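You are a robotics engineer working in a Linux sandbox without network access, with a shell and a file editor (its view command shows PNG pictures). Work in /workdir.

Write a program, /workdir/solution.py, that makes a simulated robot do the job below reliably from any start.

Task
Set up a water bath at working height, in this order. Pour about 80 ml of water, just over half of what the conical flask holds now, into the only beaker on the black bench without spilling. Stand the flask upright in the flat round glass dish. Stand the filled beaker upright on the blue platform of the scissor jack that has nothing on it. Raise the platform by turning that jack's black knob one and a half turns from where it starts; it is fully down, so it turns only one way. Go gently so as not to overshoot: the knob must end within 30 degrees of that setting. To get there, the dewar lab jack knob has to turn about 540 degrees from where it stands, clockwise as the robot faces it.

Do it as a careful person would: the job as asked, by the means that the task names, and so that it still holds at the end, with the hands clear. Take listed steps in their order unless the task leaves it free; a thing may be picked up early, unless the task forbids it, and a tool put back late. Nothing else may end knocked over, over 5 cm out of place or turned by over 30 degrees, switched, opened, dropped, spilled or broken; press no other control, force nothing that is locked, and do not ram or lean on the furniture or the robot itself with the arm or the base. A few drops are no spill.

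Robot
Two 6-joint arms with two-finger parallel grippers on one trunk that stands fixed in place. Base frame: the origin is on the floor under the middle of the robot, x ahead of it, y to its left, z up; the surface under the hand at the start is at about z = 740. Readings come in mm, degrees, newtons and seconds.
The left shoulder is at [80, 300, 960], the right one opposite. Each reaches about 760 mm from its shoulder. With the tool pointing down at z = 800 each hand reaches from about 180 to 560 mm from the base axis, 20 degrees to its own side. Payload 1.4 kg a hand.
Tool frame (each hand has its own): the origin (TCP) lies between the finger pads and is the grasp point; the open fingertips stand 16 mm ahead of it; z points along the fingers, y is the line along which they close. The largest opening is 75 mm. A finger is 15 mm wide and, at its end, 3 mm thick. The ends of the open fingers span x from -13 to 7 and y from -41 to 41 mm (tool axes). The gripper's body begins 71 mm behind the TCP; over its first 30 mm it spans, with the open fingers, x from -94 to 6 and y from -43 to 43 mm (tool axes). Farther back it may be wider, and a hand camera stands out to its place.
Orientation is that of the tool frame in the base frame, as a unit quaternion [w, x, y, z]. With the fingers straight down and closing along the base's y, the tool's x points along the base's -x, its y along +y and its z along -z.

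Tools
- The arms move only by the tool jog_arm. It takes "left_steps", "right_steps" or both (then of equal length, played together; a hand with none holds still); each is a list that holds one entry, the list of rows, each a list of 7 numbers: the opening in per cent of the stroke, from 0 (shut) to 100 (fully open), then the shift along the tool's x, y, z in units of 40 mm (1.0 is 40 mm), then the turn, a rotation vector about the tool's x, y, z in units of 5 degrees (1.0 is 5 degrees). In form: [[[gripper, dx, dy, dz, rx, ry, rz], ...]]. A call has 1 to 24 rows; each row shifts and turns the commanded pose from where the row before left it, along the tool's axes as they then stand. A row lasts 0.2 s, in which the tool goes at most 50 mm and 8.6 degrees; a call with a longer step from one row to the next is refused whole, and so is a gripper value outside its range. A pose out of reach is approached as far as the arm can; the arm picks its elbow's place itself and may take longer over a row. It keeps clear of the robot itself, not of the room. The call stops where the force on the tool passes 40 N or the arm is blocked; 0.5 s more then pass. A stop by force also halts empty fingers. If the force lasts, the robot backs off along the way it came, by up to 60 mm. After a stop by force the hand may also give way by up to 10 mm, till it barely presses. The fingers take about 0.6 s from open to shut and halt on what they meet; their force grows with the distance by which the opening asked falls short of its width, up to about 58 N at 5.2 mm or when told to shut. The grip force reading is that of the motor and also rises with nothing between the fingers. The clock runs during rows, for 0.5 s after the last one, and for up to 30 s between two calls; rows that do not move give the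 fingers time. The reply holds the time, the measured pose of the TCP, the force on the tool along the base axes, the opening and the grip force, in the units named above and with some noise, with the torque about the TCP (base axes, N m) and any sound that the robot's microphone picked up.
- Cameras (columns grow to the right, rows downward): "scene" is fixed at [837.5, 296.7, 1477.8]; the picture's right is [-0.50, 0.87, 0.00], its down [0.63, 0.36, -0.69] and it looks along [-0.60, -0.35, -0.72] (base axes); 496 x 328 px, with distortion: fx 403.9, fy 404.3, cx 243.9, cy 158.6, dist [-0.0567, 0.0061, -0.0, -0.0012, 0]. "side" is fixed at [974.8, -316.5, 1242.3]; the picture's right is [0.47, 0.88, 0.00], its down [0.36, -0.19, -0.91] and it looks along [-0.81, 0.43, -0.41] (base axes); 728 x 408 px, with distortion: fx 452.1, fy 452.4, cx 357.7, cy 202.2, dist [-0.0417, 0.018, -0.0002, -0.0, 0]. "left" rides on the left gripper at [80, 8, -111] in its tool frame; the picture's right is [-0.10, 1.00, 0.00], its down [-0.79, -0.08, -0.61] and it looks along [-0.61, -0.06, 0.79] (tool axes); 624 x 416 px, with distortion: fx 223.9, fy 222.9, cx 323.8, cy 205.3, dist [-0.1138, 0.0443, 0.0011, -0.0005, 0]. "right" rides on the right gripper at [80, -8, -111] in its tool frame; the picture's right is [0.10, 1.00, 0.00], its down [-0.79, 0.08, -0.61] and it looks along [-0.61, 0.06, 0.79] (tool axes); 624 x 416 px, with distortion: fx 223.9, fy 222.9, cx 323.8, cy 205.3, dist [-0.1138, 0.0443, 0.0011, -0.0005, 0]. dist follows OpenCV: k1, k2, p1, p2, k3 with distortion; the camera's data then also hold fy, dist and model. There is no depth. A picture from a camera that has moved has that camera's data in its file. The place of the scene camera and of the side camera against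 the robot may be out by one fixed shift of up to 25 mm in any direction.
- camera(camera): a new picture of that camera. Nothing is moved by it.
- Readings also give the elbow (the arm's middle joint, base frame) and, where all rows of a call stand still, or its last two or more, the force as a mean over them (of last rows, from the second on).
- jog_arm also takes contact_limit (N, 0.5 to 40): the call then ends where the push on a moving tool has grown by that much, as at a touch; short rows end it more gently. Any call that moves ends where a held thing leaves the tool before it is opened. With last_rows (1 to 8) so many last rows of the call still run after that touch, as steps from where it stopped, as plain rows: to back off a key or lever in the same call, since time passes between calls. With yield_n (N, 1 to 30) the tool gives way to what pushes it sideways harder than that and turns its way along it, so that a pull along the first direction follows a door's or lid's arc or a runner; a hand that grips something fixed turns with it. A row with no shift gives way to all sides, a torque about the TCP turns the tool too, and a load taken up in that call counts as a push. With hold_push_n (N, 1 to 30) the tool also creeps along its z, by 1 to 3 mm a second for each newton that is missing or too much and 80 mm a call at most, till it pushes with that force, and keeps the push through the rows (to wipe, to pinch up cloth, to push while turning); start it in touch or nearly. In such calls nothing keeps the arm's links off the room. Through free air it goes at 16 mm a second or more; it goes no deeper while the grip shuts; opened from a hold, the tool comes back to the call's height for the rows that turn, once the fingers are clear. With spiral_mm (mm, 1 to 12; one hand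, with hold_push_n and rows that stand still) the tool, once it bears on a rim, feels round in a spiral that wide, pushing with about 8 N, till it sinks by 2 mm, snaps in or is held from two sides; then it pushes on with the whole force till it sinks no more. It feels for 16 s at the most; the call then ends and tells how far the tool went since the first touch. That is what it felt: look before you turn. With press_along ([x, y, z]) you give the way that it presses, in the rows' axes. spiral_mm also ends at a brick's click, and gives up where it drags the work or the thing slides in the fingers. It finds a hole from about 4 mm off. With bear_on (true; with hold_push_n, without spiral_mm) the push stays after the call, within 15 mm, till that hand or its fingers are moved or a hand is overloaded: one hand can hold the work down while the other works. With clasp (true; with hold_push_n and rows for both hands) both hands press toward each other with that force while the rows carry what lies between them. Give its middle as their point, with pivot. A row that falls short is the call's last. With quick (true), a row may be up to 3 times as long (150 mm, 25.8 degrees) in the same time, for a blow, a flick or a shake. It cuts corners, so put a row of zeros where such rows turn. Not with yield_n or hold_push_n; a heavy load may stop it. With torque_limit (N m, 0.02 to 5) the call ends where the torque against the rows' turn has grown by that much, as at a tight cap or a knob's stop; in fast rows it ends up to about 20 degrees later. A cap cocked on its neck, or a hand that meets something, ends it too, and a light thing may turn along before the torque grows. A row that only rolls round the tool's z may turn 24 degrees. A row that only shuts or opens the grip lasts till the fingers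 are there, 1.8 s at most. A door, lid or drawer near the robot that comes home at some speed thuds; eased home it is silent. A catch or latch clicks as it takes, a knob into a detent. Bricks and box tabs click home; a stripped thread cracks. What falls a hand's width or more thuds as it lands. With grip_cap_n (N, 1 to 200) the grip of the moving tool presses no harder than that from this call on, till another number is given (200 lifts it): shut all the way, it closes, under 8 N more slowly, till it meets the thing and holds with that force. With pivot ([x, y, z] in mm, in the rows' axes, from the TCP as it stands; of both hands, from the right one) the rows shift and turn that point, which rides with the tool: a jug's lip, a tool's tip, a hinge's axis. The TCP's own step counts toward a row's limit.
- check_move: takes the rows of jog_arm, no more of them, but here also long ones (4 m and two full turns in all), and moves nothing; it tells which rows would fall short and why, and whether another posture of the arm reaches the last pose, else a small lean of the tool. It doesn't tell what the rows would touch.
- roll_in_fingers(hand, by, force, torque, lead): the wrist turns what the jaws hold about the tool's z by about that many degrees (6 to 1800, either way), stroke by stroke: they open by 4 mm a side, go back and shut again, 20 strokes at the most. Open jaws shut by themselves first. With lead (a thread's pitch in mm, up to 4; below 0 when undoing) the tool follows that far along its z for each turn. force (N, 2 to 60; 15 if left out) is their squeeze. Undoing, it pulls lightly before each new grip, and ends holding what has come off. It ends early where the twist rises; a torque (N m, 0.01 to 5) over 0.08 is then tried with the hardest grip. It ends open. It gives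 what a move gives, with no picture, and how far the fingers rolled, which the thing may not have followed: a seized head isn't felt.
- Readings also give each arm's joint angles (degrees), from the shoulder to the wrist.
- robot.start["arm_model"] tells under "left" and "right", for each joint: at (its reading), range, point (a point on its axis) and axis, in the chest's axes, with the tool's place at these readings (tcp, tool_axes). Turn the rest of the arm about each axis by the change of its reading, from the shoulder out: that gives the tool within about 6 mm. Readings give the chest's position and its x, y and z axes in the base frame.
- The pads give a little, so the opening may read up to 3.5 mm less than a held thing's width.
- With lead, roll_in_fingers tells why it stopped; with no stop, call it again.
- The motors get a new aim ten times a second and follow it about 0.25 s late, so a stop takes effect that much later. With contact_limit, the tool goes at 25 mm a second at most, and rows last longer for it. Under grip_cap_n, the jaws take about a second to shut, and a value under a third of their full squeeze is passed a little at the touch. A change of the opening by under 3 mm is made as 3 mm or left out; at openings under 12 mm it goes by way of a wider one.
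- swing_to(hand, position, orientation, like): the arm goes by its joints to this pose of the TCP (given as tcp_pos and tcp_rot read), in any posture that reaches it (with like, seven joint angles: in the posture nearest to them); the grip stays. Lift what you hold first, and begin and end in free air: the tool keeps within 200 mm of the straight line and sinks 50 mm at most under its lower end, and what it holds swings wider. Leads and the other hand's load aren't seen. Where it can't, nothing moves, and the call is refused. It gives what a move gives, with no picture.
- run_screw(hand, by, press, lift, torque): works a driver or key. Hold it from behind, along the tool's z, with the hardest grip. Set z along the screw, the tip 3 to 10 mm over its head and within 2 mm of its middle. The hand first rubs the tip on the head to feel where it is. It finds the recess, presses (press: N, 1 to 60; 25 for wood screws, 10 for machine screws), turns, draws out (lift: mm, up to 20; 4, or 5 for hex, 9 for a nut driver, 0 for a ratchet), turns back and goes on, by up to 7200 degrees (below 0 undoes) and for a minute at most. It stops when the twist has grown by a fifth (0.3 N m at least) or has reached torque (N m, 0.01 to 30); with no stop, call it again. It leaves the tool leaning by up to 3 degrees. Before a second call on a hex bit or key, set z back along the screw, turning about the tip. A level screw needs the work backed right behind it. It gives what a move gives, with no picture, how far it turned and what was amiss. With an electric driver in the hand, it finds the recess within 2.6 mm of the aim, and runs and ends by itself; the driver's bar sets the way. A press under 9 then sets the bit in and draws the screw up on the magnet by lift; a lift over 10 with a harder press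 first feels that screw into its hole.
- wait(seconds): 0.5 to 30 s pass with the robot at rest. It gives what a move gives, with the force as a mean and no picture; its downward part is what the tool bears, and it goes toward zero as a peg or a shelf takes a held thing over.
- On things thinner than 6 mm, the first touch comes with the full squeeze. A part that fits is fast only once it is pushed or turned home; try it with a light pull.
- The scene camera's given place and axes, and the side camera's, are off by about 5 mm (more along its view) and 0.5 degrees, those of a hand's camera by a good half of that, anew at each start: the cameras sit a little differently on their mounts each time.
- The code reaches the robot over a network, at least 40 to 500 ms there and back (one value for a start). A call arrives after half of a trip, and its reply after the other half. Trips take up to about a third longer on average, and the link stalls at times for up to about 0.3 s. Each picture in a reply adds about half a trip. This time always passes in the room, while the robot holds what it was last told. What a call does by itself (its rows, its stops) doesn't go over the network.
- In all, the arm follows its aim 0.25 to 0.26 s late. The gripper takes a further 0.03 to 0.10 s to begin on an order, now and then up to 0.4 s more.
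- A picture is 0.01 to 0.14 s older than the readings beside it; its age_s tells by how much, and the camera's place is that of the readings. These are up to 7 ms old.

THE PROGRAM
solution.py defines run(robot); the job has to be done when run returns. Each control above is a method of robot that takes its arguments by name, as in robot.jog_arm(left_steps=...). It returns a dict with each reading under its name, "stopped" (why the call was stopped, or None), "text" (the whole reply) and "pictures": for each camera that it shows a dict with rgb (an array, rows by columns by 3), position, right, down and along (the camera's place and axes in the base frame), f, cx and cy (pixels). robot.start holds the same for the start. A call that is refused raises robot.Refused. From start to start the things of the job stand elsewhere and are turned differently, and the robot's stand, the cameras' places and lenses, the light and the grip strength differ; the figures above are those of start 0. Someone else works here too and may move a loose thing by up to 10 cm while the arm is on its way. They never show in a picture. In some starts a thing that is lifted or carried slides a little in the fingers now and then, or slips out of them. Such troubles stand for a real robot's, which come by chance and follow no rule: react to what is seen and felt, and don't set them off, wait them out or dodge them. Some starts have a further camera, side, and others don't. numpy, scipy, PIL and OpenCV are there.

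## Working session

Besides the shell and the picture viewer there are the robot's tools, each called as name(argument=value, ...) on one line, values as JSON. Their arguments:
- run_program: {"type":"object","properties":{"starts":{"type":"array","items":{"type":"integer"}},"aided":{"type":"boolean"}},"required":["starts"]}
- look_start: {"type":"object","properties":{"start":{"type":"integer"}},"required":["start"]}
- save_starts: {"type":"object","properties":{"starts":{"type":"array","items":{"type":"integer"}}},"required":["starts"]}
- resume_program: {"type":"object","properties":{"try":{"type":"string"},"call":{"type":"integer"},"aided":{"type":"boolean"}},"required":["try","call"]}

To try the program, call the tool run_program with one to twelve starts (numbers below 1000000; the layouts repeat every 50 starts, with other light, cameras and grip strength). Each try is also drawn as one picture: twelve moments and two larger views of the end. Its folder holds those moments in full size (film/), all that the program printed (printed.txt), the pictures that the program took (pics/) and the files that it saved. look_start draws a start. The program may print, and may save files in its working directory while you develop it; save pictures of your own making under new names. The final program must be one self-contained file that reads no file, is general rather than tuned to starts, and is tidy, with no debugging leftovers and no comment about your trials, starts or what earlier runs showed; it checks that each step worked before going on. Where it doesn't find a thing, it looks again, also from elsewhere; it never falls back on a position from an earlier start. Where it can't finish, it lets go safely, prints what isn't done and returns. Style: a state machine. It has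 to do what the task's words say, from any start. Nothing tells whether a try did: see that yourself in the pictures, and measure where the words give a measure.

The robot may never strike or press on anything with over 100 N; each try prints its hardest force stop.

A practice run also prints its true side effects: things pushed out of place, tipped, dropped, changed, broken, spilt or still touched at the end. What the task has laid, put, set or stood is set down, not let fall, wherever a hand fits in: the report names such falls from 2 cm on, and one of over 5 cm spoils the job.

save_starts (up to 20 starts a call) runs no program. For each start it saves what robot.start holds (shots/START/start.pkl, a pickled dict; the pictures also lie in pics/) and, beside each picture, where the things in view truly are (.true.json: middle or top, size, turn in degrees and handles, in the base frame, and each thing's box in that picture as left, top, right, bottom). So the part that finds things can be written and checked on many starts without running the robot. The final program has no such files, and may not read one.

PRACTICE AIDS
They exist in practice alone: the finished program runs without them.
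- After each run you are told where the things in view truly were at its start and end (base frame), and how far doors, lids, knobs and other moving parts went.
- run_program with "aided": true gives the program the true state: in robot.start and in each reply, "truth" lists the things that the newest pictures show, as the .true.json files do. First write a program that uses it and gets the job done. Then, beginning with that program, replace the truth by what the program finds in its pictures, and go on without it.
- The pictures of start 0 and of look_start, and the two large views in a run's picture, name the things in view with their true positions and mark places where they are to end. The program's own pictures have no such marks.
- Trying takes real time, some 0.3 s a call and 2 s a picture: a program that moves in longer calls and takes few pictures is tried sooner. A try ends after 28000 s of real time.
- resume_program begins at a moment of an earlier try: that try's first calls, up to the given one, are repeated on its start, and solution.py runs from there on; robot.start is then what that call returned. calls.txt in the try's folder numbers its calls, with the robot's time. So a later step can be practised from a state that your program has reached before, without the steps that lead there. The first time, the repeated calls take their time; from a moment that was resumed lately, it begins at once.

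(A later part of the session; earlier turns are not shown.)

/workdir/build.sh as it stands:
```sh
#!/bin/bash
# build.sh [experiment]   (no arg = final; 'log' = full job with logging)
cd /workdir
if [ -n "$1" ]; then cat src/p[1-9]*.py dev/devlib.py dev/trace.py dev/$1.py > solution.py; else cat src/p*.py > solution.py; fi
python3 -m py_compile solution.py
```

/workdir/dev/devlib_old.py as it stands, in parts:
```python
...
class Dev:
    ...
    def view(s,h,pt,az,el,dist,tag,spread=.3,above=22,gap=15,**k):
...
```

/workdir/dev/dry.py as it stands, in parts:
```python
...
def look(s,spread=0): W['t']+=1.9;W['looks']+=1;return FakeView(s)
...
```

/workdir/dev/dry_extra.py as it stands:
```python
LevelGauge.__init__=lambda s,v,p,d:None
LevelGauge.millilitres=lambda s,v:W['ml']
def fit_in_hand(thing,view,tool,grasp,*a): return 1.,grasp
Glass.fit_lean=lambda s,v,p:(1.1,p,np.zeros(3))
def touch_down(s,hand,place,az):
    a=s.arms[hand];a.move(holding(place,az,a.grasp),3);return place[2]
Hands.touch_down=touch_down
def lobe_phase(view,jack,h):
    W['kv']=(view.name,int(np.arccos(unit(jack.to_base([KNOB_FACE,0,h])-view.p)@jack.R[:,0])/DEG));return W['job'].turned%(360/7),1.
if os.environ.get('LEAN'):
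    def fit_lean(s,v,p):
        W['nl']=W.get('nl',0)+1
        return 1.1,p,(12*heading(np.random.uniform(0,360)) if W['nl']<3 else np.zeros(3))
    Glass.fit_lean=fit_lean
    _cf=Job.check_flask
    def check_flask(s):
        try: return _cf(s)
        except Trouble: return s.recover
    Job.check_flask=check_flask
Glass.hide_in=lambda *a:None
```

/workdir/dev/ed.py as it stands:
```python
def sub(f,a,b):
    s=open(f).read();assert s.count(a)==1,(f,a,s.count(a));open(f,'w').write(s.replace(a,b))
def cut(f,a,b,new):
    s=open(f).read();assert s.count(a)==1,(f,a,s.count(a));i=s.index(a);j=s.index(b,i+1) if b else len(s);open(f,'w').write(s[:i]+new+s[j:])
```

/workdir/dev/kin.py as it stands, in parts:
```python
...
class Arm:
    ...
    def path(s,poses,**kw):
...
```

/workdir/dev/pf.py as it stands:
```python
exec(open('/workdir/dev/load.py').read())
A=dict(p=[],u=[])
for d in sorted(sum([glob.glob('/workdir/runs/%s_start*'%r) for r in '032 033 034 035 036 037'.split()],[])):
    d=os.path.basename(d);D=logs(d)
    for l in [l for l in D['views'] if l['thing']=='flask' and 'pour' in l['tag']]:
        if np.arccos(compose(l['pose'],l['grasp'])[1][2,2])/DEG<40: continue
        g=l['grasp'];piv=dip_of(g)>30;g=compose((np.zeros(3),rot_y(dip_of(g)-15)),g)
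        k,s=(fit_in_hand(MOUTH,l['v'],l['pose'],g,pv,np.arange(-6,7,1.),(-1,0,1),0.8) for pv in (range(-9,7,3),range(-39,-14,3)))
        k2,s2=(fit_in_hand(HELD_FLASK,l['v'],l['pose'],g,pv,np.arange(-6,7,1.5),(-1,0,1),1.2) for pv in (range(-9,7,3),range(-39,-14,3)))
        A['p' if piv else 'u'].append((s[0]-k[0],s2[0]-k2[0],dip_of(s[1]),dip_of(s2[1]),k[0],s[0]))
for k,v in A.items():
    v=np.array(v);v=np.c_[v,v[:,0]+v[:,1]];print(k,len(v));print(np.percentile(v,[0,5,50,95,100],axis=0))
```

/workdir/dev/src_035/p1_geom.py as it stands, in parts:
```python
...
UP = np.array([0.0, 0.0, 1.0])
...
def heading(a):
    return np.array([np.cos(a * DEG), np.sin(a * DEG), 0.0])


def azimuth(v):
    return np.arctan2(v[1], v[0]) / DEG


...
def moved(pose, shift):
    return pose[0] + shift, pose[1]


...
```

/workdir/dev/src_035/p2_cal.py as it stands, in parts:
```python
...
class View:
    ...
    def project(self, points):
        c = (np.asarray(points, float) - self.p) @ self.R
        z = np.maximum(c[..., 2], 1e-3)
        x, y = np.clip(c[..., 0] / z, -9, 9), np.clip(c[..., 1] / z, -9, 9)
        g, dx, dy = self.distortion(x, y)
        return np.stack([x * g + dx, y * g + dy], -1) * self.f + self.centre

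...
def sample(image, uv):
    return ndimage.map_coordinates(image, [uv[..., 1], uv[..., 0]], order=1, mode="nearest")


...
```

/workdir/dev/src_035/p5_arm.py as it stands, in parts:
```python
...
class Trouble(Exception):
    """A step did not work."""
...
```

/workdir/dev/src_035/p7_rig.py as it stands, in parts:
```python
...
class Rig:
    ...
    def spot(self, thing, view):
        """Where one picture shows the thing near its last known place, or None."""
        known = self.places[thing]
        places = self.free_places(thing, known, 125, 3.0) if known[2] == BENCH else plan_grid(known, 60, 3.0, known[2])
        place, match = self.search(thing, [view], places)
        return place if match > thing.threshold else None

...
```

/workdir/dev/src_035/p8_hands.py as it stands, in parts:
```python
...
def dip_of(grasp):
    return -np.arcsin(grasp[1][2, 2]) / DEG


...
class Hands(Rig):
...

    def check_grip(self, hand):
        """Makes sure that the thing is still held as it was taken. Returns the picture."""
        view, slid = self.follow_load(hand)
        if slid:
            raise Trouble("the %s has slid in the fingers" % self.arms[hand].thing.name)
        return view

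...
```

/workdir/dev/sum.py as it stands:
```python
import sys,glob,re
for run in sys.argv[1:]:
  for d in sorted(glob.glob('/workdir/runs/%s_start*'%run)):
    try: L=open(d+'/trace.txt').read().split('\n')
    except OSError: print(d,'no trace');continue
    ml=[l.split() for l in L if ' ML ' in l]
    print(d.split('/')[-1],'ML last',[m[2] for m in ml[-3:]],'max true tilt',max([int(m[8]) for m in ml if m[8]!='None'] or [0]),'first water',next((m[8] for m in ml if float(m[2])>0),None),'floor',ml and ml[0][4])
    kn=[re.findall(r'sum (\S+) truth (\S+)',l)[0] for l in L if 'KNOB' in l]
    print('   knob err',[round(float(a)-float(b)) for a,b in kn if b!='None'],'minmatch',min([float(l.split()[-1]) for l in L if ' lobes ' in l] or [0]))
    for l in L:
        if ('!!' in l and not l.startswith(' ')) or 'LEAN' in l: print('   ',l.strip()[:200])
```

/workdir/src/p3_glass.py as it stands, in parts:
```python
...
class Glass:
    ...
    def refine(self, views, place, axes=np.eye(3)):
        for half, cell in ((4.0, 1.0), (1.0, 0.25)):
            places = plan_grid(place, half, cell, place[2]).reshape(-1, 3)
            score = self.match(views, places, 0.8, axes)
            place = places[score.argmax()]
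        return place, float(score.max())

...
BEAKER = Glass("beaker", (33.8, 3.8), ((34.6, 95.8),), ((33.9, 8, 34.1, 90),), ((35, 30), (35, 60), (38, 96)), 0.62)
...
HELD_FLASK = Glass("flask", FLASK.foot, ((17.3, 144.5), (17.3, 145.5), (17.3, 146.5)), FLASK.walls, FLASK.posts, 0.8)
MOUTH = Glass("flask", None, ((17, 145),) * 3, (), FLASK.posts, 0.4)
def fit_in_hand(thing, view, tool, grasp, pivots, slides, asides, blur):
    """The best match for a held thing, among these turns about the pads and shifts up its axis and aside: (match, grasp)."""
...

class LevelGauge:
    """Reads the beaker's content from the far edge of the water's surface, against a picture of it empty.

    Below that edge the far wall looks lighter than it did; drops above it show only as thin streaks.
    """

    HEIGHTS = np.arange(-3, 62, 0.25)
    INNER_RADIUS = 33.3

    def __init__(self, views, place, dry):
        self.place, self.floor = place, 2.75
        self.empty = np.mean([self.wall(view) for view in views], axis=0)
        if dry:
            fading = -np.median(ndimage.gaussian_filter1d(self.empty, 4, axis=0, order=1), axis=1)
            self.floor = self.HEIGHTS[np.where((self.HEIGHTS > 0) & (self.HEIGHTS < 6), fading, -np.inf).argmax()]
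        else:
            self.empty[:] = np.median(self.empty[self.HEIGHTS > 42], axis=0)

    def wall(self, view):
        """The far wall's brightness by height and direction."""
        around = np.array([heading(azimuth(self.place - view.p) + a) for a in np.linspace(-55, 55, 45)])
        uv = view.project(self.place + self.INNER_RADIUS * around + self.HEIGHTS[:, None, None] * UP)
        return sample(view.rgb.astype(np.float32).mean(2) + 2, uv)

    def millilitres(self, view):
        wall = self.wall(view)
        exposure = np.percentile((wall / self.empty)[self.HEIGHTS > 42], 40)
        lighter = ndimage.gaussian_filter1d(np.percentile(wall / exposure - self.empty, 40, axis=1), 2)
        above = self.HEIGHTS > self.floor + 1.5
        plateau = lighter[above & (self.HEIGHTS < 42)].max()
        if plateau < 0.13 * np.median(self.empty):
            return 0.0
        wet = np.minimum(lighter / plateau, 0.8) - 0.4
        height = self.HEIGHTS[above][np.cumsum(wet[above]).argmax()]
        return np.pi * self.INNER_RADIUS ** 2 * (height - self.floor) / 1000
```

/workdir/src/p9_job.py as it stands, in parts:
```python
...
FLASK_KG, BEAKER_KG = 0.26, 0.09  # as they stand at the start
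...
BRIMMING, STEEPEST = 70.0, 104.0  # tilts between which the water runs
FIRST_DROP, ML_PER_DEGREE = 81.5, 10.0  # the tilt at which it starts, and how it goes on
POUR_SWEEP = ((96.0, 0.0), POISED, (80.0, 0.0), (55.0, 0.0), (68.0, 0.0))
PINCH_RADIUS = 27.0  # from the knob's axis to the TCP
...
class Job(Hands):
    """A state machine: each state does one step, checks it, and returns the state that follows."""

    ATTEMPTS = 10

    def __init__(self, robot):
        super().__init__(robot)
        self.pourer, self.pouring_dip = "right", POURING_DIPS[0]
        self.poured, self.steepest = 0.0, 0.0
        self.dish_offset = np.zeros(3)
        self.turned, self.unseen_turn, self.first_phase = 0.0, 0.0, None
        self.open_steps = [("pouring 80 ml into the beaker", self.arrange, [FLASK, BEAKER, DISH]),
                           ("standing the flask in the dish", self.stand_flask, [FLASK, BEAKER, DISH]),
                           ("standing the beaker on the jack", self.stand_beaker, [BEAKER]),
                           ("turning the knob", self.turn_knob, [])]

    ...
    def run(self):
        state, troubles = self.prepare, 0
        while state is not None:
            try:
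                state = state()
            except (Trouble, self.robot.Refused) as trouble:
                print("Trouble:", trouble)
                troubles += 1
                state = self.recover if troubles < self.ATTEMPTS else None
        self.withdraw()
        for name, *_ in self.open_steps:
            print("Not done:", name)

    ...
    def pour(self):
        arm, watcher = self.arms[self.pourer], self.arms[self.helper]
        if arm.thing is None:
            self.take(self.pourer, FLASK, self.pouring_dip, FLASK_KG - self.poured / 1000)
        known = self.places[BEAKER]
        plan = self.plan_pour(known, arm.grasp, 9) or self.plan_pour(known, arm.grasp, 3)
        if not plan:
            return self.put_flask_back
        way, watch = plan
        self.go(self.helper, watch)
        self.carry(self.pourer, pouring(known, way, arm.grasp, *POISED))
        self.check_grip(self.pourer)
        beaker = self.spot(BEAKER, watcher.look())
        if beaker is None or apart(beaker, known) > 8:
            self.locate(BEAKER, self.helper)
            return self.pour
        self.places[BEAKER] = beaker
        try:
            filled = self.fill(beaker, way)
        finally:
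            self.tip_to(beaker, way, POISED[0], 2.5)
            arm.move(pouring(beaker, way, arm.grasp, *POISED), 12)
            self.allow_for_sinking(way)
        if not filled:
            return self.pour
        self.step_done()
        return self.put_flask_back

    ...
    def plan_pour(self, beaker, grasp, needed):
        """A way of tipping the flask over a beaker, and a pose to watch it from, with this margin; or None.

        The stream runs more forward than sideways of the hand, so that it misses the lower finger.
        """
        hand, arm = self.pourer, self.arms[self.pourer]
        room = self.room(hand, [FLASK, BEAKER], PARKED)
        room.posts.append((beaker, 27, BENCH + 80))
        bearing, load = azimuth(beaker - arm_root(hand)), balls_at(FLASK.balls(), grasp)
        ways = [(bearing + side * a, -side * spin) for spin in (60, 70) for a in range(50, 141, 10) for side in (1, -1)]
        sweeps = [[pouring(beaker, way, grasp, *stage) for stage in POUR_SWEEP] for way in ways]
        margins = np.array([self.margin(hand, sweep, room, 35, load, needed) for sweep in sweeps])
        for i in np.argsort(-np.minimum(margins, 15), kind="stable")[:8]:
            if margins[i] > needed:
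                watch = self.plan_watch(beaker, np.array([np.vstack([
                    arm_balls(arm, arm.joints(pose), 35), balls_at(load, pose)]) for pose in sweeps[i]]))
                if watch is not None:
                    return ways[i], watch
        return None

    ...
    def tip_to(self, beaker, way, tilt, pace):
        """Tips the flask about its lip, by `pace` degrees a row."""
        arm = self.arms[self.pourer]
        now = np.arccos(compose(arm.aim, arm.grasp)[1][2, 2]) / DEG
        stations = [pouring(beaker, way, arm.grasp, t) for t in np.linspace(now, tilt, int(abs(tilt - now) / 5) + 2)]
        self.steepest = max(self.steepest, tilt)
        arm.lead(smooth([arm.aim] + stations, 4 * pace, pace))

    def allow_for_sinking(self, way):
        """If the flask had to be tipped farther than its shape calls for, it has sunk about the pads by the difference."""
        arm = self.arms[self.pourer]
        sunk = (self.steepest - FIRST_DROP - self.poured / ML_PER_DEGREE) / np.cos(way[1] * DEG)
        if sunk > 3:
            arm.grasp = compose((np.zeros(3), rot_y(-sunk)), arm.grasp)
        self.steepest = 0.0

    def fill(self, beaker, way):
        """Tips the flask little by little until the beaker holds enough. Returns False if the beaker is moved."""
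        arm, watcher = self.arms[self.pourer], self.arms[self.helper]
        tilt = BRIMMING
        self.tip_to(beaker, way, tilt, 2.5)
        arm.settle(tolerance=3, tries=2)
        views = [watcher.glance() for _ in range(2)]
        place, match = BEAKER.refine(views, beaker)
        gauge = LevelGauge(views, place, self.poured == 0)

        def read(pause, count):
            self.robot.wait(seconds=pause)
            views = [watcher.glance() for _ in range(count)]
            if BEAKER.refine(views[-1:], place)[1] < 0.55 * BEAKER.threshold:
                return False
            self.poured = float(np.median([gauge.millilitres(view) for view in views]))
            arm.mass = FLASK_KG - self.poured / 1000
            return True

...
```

```bash
cd /workdir; cat dev/ed.py; python3 dev/sum.py 032 033 034 035 036 037 | grep floor | awk '{print $NF}' | tr '\n' ' '; cat > /tmp/ed1.py <<'EOF'
import sys; sys.path.insert(0,'/workdir/dev')
from ed import *
f='p9_job.py'
EOF
cat src/p6_plan.py src/p4_knob.py
```

```text
def sub(f,a,b):
    s=open(f).read();assert s.count(a)==1,(f,a,s.count(a));open(f,'w').write(s.replace(a,b))
def cut(f,a,b,new):
    s=open(f).read();assert s.count(a)==1,(f,a,s.count(a));i=s.index(a);j=s.index(b,i+1) if b else len(s);open(f,'w').write(s[:i]+new+s[j:])
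3.50 3.50 3.50 3.25 4.25 3.00 3.00 3.50 3.50 2.75 2.75 3.50 3.00 4.00 3.25 4.25 3.50 3.25 2.75 5.25 4.00 3.75 3.75 3.00 2.75 3.50 

# ---------------------------------------------------------------- what the arms must keep clear of

SHOULDER_PLATE = ((-100, -450, 795), (168, 450, 853))
BENCH_EDGE = -238.0
FAR_FROM_TIPS = np.r_[3:5, 8:28]  # among the balls that cover an arm


def look_pose(hand, point, az, elevation, distance, above=22.0, roll=0.0):
    """Tool pose whose camera looks toward `az` and down at a point that lies `above` degrees up the picture."""
    sight = rot_z(az) @ rot_y(90 + elevation)
    R = sight @ rot_z(90 + roll) @ rot_x(-above) @ CAMERA_AXES[hand].T
    return point - distance * sight[:, 2] - R @ CAMERA_PLACE[hand], R


def arm_balls(arm, q, opening=75.0):
    """Balls (x, y, z, radius) that cover the arm at these joint readings; the first ten are the fingers."""
    points, R = arm.calibration.true_chain(arm.hand, q)
    g = opening / 2
    tool = np.array([(x, s * (g + y), z, r) for s in (1, -1) for x, y, z, r in (
        (-3, 2, 8, 9), (-10, 7, -20, 15), (-15, 13, -55, 20), (-50, 13, -60, 17), (-82, 13, -64, 12))]
        + [(x, y, -84, 24) for x in (-22, -66) for y in (-24, 24)]
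        + [(-44, 0, z, 35) for z in (-115, -145, -175)]
        + [(88, 0, -121, 24), (50, 0, -125, 11), (20, 0, -125, 11)], float)
    upward = unit(points[3] - points[2])
    outward = np.cross(upward, rot_z(-SIDE[arm.hand] * q[0])[:, 1])
    links = [(*(points[3] + 55 * outward), 42), (*points[2], 45), (*points[1], 50)]
    links += [(*(points[1] + (points[2] - points[1]) * t), 38) for t in (0.25, 0.5, 0.75)]
    links += [(*(points[0] + (points[1] - points[0]) * t), 40) for t in (0.4, 0.7)]
    return np.vstack([balls_at(tool, (points[-1], R)), links])


def box_gap(points, low, high):
    d = np.maximum(np.asarray(low) - points, points - np.asarray(high))
    return np.linalg.norm(np.maximum(d, 0), axis=1) + np.minimum(d.max(1), 0)


def post_gap(points, place, radius, top):
    d = np.c_[np.linalg.norm(points[:, :2] - place[:2], axis=1) - radius, points[:, 2] - top]
    return np.linalg.norm(np.maximum(d, 0), axis=1) + np.minimum(d.max(1), 0)


class Room:
    """Free space: above the bench, off the robot, the jack, the glassware and the clutter round the work area."""

    def __init__(self, jack, posts=(), other_arm=None, ceiling_of_unknown=None):
        self.jack, self.posts, self.other_arm, self.unknown = jack, list(posts), other_arm, ceiling_of_unknown

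    def hides(self, eye, point):
        """Whether the robot's body, or a tall thing that stands elsewhere, is in the way of a look at a point."""
        share = np.linspace(0, 1, 15)
        line = eye + (point - eye) * share[:, None]
        tall = [post for post in self.posts if apart(post[0], point) > 75 and post[2] > point[2] + 50]
        return (np.min([box_gap(line, *SHOULDER_PLATE)] + [post_gap(line, *post) for post in tall], axis=0) < 42 * share).any()

    def gaps(self, balls, bench=True):
        p, own = balls[:, :3], self.jack.to_own(balls[:, :3])
        gaps = [p[:, 2] - BENCH * bench,
                box_gap(p, *SHOULDER_PLATE),
                post_gap(p, np.array([-40.0, 0]), 40, 2000),
                box_gap(own, (*-PLATE_HALF, 0), (*PLATE_HALF, PLATE_TOP)),
                box_gap(own, (-128, -28, 0), (0, 28, PLATE_TOP)),
                box_gap(own, (120, 120, 0), (900, 900, 905)), box_gap(own, (25, 325, 0), (900, 900, 840)),
                box_gap(own, (115, -900, 0), (900, -280, 935)), box_gap(own, (0, -900, 0), (900, -325, 785)),
                box_gap(own, (-120, -900, 0), (900, -570, 960))]
        gaps += [post_gap(p, *post) for post in self.posts]
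        if self.unknown is not None:
            gaps.append(box_gap(own, (-250, -900, 0), (900, 900, self.unknown)))
        gaps = np.min(gaps, axis=0) - balls[:, 3]
        return gaps if self.other_arm is None else np.minimum(gaps, self.arm_gaps(balls))

    def arm_gaps(self, balls):
        apart = np.linalg.norm(balls[:, None, :3] - self.other_arm[None, :, :3], axis=2) - self.other_arm[:, 3]
        return apart.min(1) - balls[:, 3] - 15

    def clearance(self, arm, q, opening=75.0, load=None):
        """Least gap, in mm, between the room and the arm with the balls that it carries (tool axes)."""
        balls = arm_balls(arm, q, opening)
        carried = balls[:0] if load is None else balls_at(load, arm.calibration.true_pose(arm.hand, q))
        outer = np.vstack([balls[:22], carried])
        return min(self.gaps(np.vstack([balls, carried])).min(),
                   (post_gap(outer[:, :3], arm_root(arm.hand), 62, 1010) - outer[:, 3]).min())


def joint_line(hand, a, b, step=30.0, angle=7.0):
    """Joint angles from a (left out) to b, in steps that move the tool by about `step` mm and `angle` degrees."""
    poses = [forward(hand, a + (b - a) * t) for t in np.linspace(0, 1, 5)]
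    need = max(max(np.linalg.norm(v[0] - u[0]) / step, np.linalg.norm(turn_of(u[1].T @ v[1])) / angle)
               for u, v in zip(poses, poses[1:]))
    n = max(1, int(np.ceil(4 * need)))
    return [a + (b - a) * k / n for k in range(1, n + 1)]


def find_route(arm, goal, room, wanted=15.0):
    """A path of joint angles for the empty hand: direct, or by way of raised postures. None if all are blocked."""
    hand, start = arm.hand, arm.target

    def raised(q, up, back=0.0):
        p, R = forward(hand, q)
        for share in (1.0, 0.7, 0.4):
            for lean in (0, 10, 20, 35):
                higher = inverse(hand, (p + share * (up * UP - back * R[:, 2]),
                                        turn(-lean * rot_z(-SIDE[hand] * q[0])[:, 1]) @ R))
                if joint_margin(higher) > 0:
                    return higher
        return q

    at_start, at_goal = (room.clearance(arm, q, arm.width) - 2 for q in (start, goal))
    tucked = np.array([(start[0] + goal[0]) / 2, 0, 80, 60, 90, (start[5] + goal[5]) / 2])
    ways = [[]] + [via for way in ((45, 30), (60, 0), (110, 60), (130, 0), (220, 0)) for via in (
        [raised(start, *way)], [raised(goal, *way)], [raised(start, *way), raised(goal, *way)])]
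    ways += [[raised(start, *way), *middle, raised(goal, *way)] for way in ((110, 60), (130, 0))
             for middle in ([tucked], [np.r_[start[0], tucked[1:]], np.r_[goal[0], tucked[1:]]])]
    best = (None, -6.0)
    for via in ways:
        stations = [start, *via, goal]
        path = [q for a, b in zip(stations, stations[1:]) for q in joint_line(hand, a, b)]
        gone = np.cumsum([np.linalg.norm(forward(hand, a)[0] - forward(hand, b)[0]) for a, b in zip([start] + path, path)])
        needed = np.minimum(wanted, np.minimum(at_start + gone / 8, max(at_goal, 0) + (gone[-1] - gone) / 8))
        spare = min(room.clearance(arm, q, arm.width) - gap for q, gap in zip(path, needed))
        if spare > best[1]:
            best = (path, spare)
        if spare >= 0:
            break
    return best[0]


# ---------------------------------------------------------------- the knob

KNOB_X, KNOB_Z, KNOB_RISE = -125.5, BENCH + 28, 6.7 / 540
KNOB_FACE, LOBES = -133.0, 7


def lobe_phase(view, jack, height):
    """Fits the dark star of the knob's face: (a lobe's angle clockwise from straight up, match from 0 to 1)."""
    cell, half = 0.5, 36.0
    face = plan_grid((0, 0), half, cell, 0)
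    right, up = face[..., 0], face[..., 1]
    grey = sample(view.layer("grey"), view.project(jack.to_base(np.stack([KNOB_FACE + 0 * up, -right, height + up], -1))))
    radius, angle = np.hypot(right, up), np.arctan2(right, up)
    dark = np.percentile(grey[radius < 20], 40)
    light = np.clip((grey - dark) / (0.25 * dark), 0, 1).astype(np.float32)
    inner, best = slice(12, -12), (0.0, -1.0)
    for phase in np.arange(0, 360 / LOBES, 1.0):
        beyond = (radius - 22 - 2 * np.cos(LOBES * (angle - phase * DEG)))[inner, inner]
        edge = (beyond * np.exp(-(beyond / 3) ** 2)).astype(np.float32)
        edge = np.maximum(edge, 0) / edge[edge > 0].sum() - np.minimum(edge, 0) / edge[edge < 0].sum()
        match = float(cv2.matchTemplate(light, edge, cv2.TM_CCORR).max())
        if match > best[1]:
            best = (phase, match)
    return best
```

```bash
cd /workdir; cat src/p1_geom.py; time OMP_NUM_THREADS=1 python3 dev/pf.py
```

```text
import copy
import itertools

import cv2
import numpy as np
from scipy import ndimage
from scipy.optimize import least_squares
from scipy.spatial.transform import Rotation

DEG = np.pi / 180
UP = np.array([0.0, 0.0, 1.0])
BENCH = 740.0


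# ---------------------------------------------------------------- geometry

def unit(v):
    v = np.asarray(v, float)
    return v / np.linalg.norm(v, axis=-1, keepdims=True)


def turn(vector):
    """Rotation matrix of a rotation vector in degrees."""
    return cv2.Rodrigues(np.asarray(vector, float) * DEG)[0]


def turn_of(matrix):
    """Rotation vector, in degrees, of a rotation matrix."""
    return Rotation.from_matrix(matrix).as_rotvec() / DEG


def rot_x(a):
    c, s = np.cos(a * DEG), np.sin(a * DEG)
    return np.array([[1, 0, 0], [0, c, -s], [0, s, c]])


def rot_y(a):
    c, s = np.cos(a * DEG), np.sin(a * DEG)
    return np.array([[c, 0, s], [0, 1, 0], [-s, 0, c]])


def rot_z(a):
    c, s = np.cos(a * DEG), np.sin(a * DEG)
    return np.array([[c, -s, 0], [s, c, 0], [0, 0, 1]])


def heading(a):
    return np.array([np.cos(a * DEG), np.sin(a * DEG), 0.0])


def azimuth(v):
    return np.arctan2(v[1], v[0]) / DEG


def wrap(a, period=360.0):
    return (a + period / 2) % period - period / 2


def at_height(p, z):
    return np.array([p[0], p[1], z], float)


def apart(a, b):
    return np.linalg.norm((a - b)[:2])


def tool_axes(az, dip, roll=0.0):
    """Tool whose fingers head to `az`, `dip` degrees below level, with the camera beneath at roll 0."""
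    return rot_z(az) @ rot_y(90 + dip) @ rot_z(roll)


def compose(a, b):
    return a[0] + a[1] @ b[0], a[1] @ b[1]


def invert(a):
    return -a[1].T @ a[0], a[1].T


def moved(pose, shift):
    return pose[0] + shift, pose[1]


def balls_at(balls, pose):
    return np.c_[balls[:, :3] @ pose[1].T + pose[0], balls[:, 3]]


def between(a, b, step, angle):
    """Poses from a (left out) to b on a straight line, at most `step` mm and `angle` degrees apart."""
    w = turn_of(a[1].T @ b[1])
    n = int(max(1, np.ceil(np.linalg.norm(b[0] - a[0]) / step), np.ceil(np.linalg.norm(w) / angle)))
    return [(a[0] + (b[0] - a[0]) * k / n, a[1] @ turn(w * k / n)) for k in range(1, n + 1)]


def smooth(stations, step, angle):
    """Poses along a chain of straight lines, evenly paced but easing in and out."""
    lengths = [max(np.linalg.norm(b[0] - a[0]) / step, np.linalg.norm(turn_of(a[1].T @ b[1])) / angle, 1e-6)
               for a, b in zip(stations, stations[1:])]
    gone = np.r_[0, np.cumsum(lengths)]
    n = int(np.ceil(gone[-1])) + 3
    pace = np.cumsum(np.minimum(np.minimum(np.arange(1, n + 1), np.arange(n, 0, -1)), 4))
    poses = []
    for t in np.interp(pace / pace[-1] * gone[-1], gone, np.arange(len(gone))):
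        i = min(int(t), len(lengths) - 1)
        (p, R), (p1, R1) = stations[i:i + 2]
        poses.append((p + (p1 - p) * (t - i), R @ turn(turn_of(R.T @ R1) * (t - i))))
    return poses


# ---------------------------------------------------------------- the arms' kinematics

SIDE = {"left": 1, "right": -1}
JOINT_LOW = np.array([-148.0, -88, 2, -88, 2, -118])
JOINT_HIGH = np.array([173.0, 118, 175, 88, 178, 118])
UPPER_ARM, FOREARM, WRIST_LINK = 264.0, np.array([-60.0, 0, 245]), 74.0
STRETCHED_ELBOW = np.arctan2(-FOREARM[0], FOREARM[2]) / DEG
WRIST_TO_TCP = np.array([44.0, 0, 166.3])
CAMERA_PLACE = {h: np.array([80.0, 8 * s, -111]) for h, s in SIDE.items()}
CAMERA_AXES = {h: unit([[-0.098 * s, 0.995, 0], [-0.787, -0.077 * s, -0.612], [-0.609, -0.06 * s, 0.791]]).T
               for h, s in SIDE.items()}


def arm_root(hand):
    return np.array([60.0, 300 * SIDE[hand], 960])


def chain(hand, q):
    """Shoulder, elbow, the two wrist points and the TCP, and the tool's axes."""
    m = -SIDE[hand]
    R = rot_z(m * q[0])
    points = [arm_root(hand) + 20 * R[:, 0]]
    for angle, link in zip(q[1:4], (UPPER_ARM * UP, FOREARM, WRIST_LINK * UP)):
        R = R @ rot_y(angle)
        points.append(points[-1] + R @ link)
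    R = R @ rot_x(m * (q[4] - 90)) @ rot_z(m * q[5])
    return np.array(points + [points[-1] + R @ WRIST_TO_TCP]), R


def forward(hand, q):
    points, R = chain(hand, q)
    return points[-1], R


def inverse(hand, pose):
    """Joint angles (elbow up) for a pose, whatever their limits; the stretched arm just beyond its reach, then None."""
    p, R = pose
    m = -SIDE[hand]
    w = p - R @ WRIST_TO_TCP - arm_root(hand)
    base = azimuth(w)
    M = rot_z(-base) @ R
    yaw, pitch = -np.arcsin(np.clip(M[1, 2], -1, 1)), np.arctan2(M[0, 2], M[2, 2])
    roll = azimuth(((rot_y(pitch / DEG) @ rot_x(yaw / DEG)).T @ M)[:, 0])
    r = np.hypot(w[0], w[1]) - 20 - WRIST_LINK * np.sin(pitch)
    z = w[2] - WRIST_LINK * np.cos(pitch)
    fore = np.linalg.norm(FOREARM)
    cosine = (r * r + z * z - UPPER_ARM ** 2 - fore ** 2) / (2 * UPPER_ARM * fore)
    if not -1 < cosine < 1.12:
        return None
    bend = np.arccos(min(cosine, 0.99))
    shoulder = np.arctan2(r, z) - np.arctan2(fore * np.sin(bend), UPPER_ARM + fore * cosine)
    elbow = bend + STRETCHED_ELBOW * DEG
    return np.array([m * base, shoulder / DEG, elbow / DEG, wrap((pitch - shoulder - elbow) / DEG),
                     90 + m * yaw / DEG, m * roll])


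def joint_margin(q):
    """Degrees left to the nearest joint limit, or mm to the end of the arm's reach."""
    if q is None:
        return -90.0
    return min((q - JOINT_LOW).min(), (JOINT_HIGH - q).min(), ((q[2] - STRETCHED_ELBOW) / 7.1) ** 2 - 1.3)
p 48
[[ 0.18  0.23 33.   36.    0.14  0.5   0.5 ]
 [ 0.21  0.24 33.   36.    0.2   0.55  0.54]
 [ 0.31  0.3  48.   39.    0.3   0.65  0.61]
 [ 0.49  0.35 48.   48.    0.41  0.7   0.75]
 [ 0.5   0.37 54.   48.    0.48  0.71  0.76]]
u 179
[[-0.35 -0.18 30.   30.    0.27  0.08 -0.49]
 [-0.29 -0.15 30.   39.    0.34  0.2  -0.43]
 [-0.12  0.   48.   48.    0.62  0.49 -0.12]
 [-0.    0.12 51.   54.    0.75  0.62  0.09]
 [ 0.08  0.19 54.   54.    0.83  0.66  0.21]]
real	0m25.428s
user	0m24.228s
sys	0m0.977s
```

```bash
cd /workdir; cat > /tmp/ed1.py <<'EOF'
import sys; sys.path.insert(0,'/workdir/dev')
from ed import *
f='src/p9_job.py'
sub(f,"FIRST_DROP, ML_PER_DEGREE = 81.5, 10.0  # the tilt at which it starts, and how it goes on\n","")
sub(f,"        self.poured, self.steepest = 0.0, 0.0\n        self.dish_offset = np.zeros(3)\n","        self.poured, self.dish_offset = 0.0, np.zeros(3)\n")
sub(f,"""        The stream runs more forward than sideways of the hand, so that it misses the lower finger.
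""","""        Tipped sideways, the flask cannot sink about the pads; tipped forward, its stream misses the lower finger.
""")
sub(f,"""        ways = [(bearing + side * a, -side * spin) for spin in (60, 70) for a in range(50, 141, 10) for side in (1, -1)]
""","""        spins = np.array([61, 53]) - 0.4 * dip_of(grasp)
        ways = [(bearing + side * a, -side * spin) for spin in spins for a in range(50, 141, 10) for side in (1, -1)]
""")
sub(f,"        self.steepest = max(self.steepest, tilt)\n","")
cut(f,"    def allow_for_sinking(","    def fill(","")
sub(f,"""        self.check_grip(self.pourer)
        beaker = self.spot(BEAKER, watcher.look())
""","""        if self.follow_tipped_flask(self.pourer, self.check_grip(self.pourer)):
            raise Trouble("the flask has turned in the fingers")
        beaker = self.spot(BEAKER, watcher.look())
""")
sub(f,"            self.allow_for_sinking(way)\n","            self.follow_tipped_flask(self.pourer, arm.look())\n")
sub(f,"        gauge = LevelGauge(views, place, self.poured == 0)\n","        gauge = LevelGauge(views, place, self.poured)\n")
sub(f,'''Returns False if the beaker is moved."""''','''Returns False if the beaker is lost to view."""''')
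sub(f,"""            if BEAKER.refine(views[-1:], place)[1] < 0.55 * BEAKER.threshold:
                return False
            self.poured = float(np.median([gauge.millilitres(view) for view in views]))
            arm.mass = FLASK_KG - self.poured / 1000
""","""            content = float(np.median([gauge.millilitres(view) for view in views]))
            if BEAKER.refine(views[-1:], place)[1] < 0.55 * BEAKER.threshold or content > self.poured + 50:
                return False
            self.poured, arm.mass = content, FLASK_KG - content / 1000
""")
sub(f,"    ATTEMPTS = 10\n","    MOST_STATES, MOST_TROUBLES = 80, 10\n")
sub(f,"""        while state is not None:
            try:
                state = state()
            except (Trouble, self.robot.Refused) as trouble:
                print("Trouble:", trouble)
                troubles += 1
                state = self.recover if troubles < self.ATTEMPTS else None
""","""        for _ in range(self.MOST_STATES):
            try:
                state = state()
            except (Trouble, self.robot.Refused) as trouble:
                print("Trouble:", trouble)
                state, troubles = self.recover, troubles + 1
            if state is None or troubles == self.MOST_TROUBLES:
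                break
""")
f='src/p8_hands.py'
sub(f,"    def check_grip(self, hand):",'''    def follow_tipped_flask(self, hand, view):
        """Whether a picture shows that the tipped flask's weight has turned it about the pads; the grasp follows it."""
        arm, gain = self.arms[hand], 0.0
        for shape, blur in ((MOUTH, 0.8), (HELD_FLASK, 1.2)):
            kept, sunk = (fit_in_hand(shape, view, arm.pose, arm.grasp, pivots, np.arange(-6, 7), (-1, 0, 1), blur)
                          for pivots in (range(-9, 7, 3), range(-39, -14, 3)))
            gain += sunk[0] - kept[0]
        if gain > 0.36:
            arm.grasp = sunk[1]
        return gain > 0.36

    def check_grip(self, hand):''')
f='src/p3_glass.py'
cut(f,"class LevelGauge:",None,'''class LevelGauge:
    """Reads the beaker's content from the far edge of the water's surface, against pictures taken before the pour.

    Where the water has risen the far wall looks lighter than it did; drops above it show only as thin streaks.
    """

    HEIGHTS = np.arange(-3, 62, 0.25)
    INNER_RADIUS = 33.3
    ML_PER_MM = np.pi * INNER_RADIUS ** 2 / 1000

    def __init__(self, views, place, held):
        self.place, self.held, self.floor = place, held, 3.5
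        self.before = np.mean([self.wall(view) for view in views], axis=0)
        if not held:
            fading = -np.median(ndimage.gaussian_filter1d(self.before, 4, axis=0, order=1), axis=1)
            self.floor = self.HEIGHTS[np.where((self.HEIGHTS > 0) & (self.HEIGHTS < 6), fading, -np.inf).argmax()]

    def wall(self, view):
        """The far wall's brightness by height and direction."""
        around = np.array([heading(azimuth(self.place - view.p) + a) for a in np.linspace(-55, 55, 45)])
        uv = view.project(self.place + self.INNER_RADIUS * around + self.HEIGHTS[:, None, None] * UP)
        return sample(view.rgb.astype(np.float32).mean(2) + 2, uv)

    def millilitres(self, view):
        wall = self.wall(view)
        exposure = np.percentile((wall / self.before)[self.HEIGHTS > 42], 40)
        lighter = ndimage.gaussian_filter1d(np.percentile(wall / exposure - self.before, 40, axis=1), 2)
        above = self.HEIGHTS > self.floor + self.held / self.ML_PER_MM + 1.5
        plateau = lighter[above & (self.HEIGHTS < 42)].max(initial=0)
        if plateau < 0.13 * np.median(self.before):
            return self.held
        wet = np.minimum(lighter / plateau, 0.8) - 0.4
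        return self.ML_PER_MM * (self.HEIGHTS[above][np.cumsum(wet[above]).argmax()] - self.floor)
''')
EOF
python3 /tmp/ed1.py
grep -h " ML " runs/03[2-7]*/trace.txt | head -0
python3 - <<'EOF'
import glob
for d in sorted(glob.glob('/workdir/runs/03[2-7]_*')):
    try: L=open(d+'/trace.txt').read().split('\n')
    except: continue
    ml=[float(l.split()[2]) for l in L if ' ML ' in l]
    print(d[-12:],[round(m) for m in ml if m>0])
EOF
OMP_NUM_THREADS=1 python3 dev/dry.py 'range(50)'
```

```text
032_start108 [10, 25, 32, 50, 61, 62, 63, 63, 72, 72, 73, 72, 80, 79, 81, 81, 81]
032_start115 [30, 44, 62, 61, 61, 65, 66, 73, 73, 76, 77, 78, 78, 79, 79, 79]
032_start127 [25, 35, 46, 60, 61, 67, 68, 71, 71, 75, 75, 78, 78, 73, 73, 73, 79, 82, 78, 77, 77]
032_start137 [16, 20, 37, 47, 55, 67, 64, 64, 78, 78, 74, 73, 73, 73, 73, 70, 74, 77, 77, 79, 79, 83, 83, 83]
033_start110 [23, 28, 39, 59, 70, 65, 70, 70, 70, 70, 78, 78, 79, 79, 79]
033_start111 [9, 32, 40, 54, 64, 64, 79, 76, 70, 70, 70, 81, 79, 74, 74, 74, 84, 83, 78, 78, 78]
033_start112 [21, 24, 43, 45, 73, 64, 83, 83, 78, 78, 78]
033_start127 [21, 27, 44, 50, 65, 64, 78, 73, 78, 78, 74, 74, 74, 73, 74, 80, 80, 78, 78, 78]
034_start113 [10, 25, 30, 35, 53, 64, 63, 67, 67, 72, 73, 75, 76, 78, 78, 81, 81, 81]
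034_start114 [19, 29, 48, 58, 58, 64, 64, 70, 70, 73, 74, 78, 78, 82, 82, 81]
034_start116 [20, 34, 35, 45, 54, 60, 75, 74, 76, 78, 81, 82, 81]
034_start117 [13, 27, 37, 32, 49, 64, 65, 71, 71, 70, 70, 77, 77, 78, 80, 84, 84, 84]
035_start118 [24, 37, 46, 47, 51, 64, 62, 77, 86, 80, 80, 80]
035_start119 [123, 100, 100, 100]
035_start120 [18, 30, 43, 54, 63, 58, 71, 69, 73, 73, 75, 74, 78, 77, 78, 78, 79]
035_start121 [24, 37, 44, 55, 59, 59, 66, 67, 73, 74, 77, 78, 80, 80, 80]
035_start122 [32, 35, 40, 54, 77, 84, 77, 78, 78]
035_start123 [25, 32, 44, 57, 74, 74, 80, 80, 73, 73, 73, 74, 74, 78, 78, 78, 78, 78]
036_start116 [22, 38, 49, 70, 67, 64, 64, 74, 73, 76, 76, 86, 86, 80, 80, 80]
036_start119 [18, 33, 44, 55, 64, 64, 70, 71, 82, 82, 78, 78, 78]
036_start121 [16, 32, 45, 57, 58, 62, 63, 70, 69, 73, 74, 78, 77, 80, 80, 80]
036_start127 [23, 30, 43, 52, 70, 72, 74, 75, 71, 71, 79, 81, 77, 77, 77]
037_start110 [16, 24, 25, 38, 58, 79, 76, 73, 73, 73, 78, 78, 78, 78, 79]
037_start111 [29, 41, 51, 66, 70, 69, 70, 78, 78, 71, 71, 71, 81, 81, 76, 76, 75]
037_start114 [28, 10, 10, 10, 10, 10, 10, 10, 10, 16, 21, 29, 72, 74, 78, 84, 84, 84, 84, 84]
037_start118 [22, 34, 30, 27, 27, 30, 28, 30, 30, 30, 29, 30, 30, 30, 30, 37, 51, 61, 62, 70, 70, 73, 74, 81, 82, 89, 89, 89]
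ok 50 of 50 moved ['0', '3', '8', '13', '15', '19', '20', '23', '26', '27', '28', '31', '32', '33', '35', '46', '49'] knob views [28, 28, 28, 28, 28, 28, 28, 28, 28, 28, 28, 28, 28, 28, 28, 28, 28, 28, 28, 28, 28, 28, 28, 28, 28, 28, 28, 28, 28, 28, 28, 28, 28, 28, 28, 28, 28, 28, 28, 28, 28, 28, 28, 28, 28, 28, 28, 28, 28, 37] cpu max 10 t max 905
```

```bash
cd /workdir; ./build.sh e10; OMP_NUM_THREADS=1 python3 dev/dry.py 'range(50)' 12 1 | tail -5
```

```text
ok 50 of 50 moved ['0', '6', '8', '13', '15', '19', '20', '23', '26', '27', '28', '31', '32', '33', '38', '46', '49'] knob views [28, 28, 28, 28, 28, 28, 28, 28, 28, 28, 28, 28, 28, 28, 28, 28, 28, 28, 28, 28, 28, 28, 28, 28, 28, 28, 28, 28, 28, 28, 28, 28, 28, 28, 28, 28, 28, 28, 28, 28, 28, 28, 28, 28, 28, 28, 28, 28, 28, 37] cpu max 11 t max 904
```

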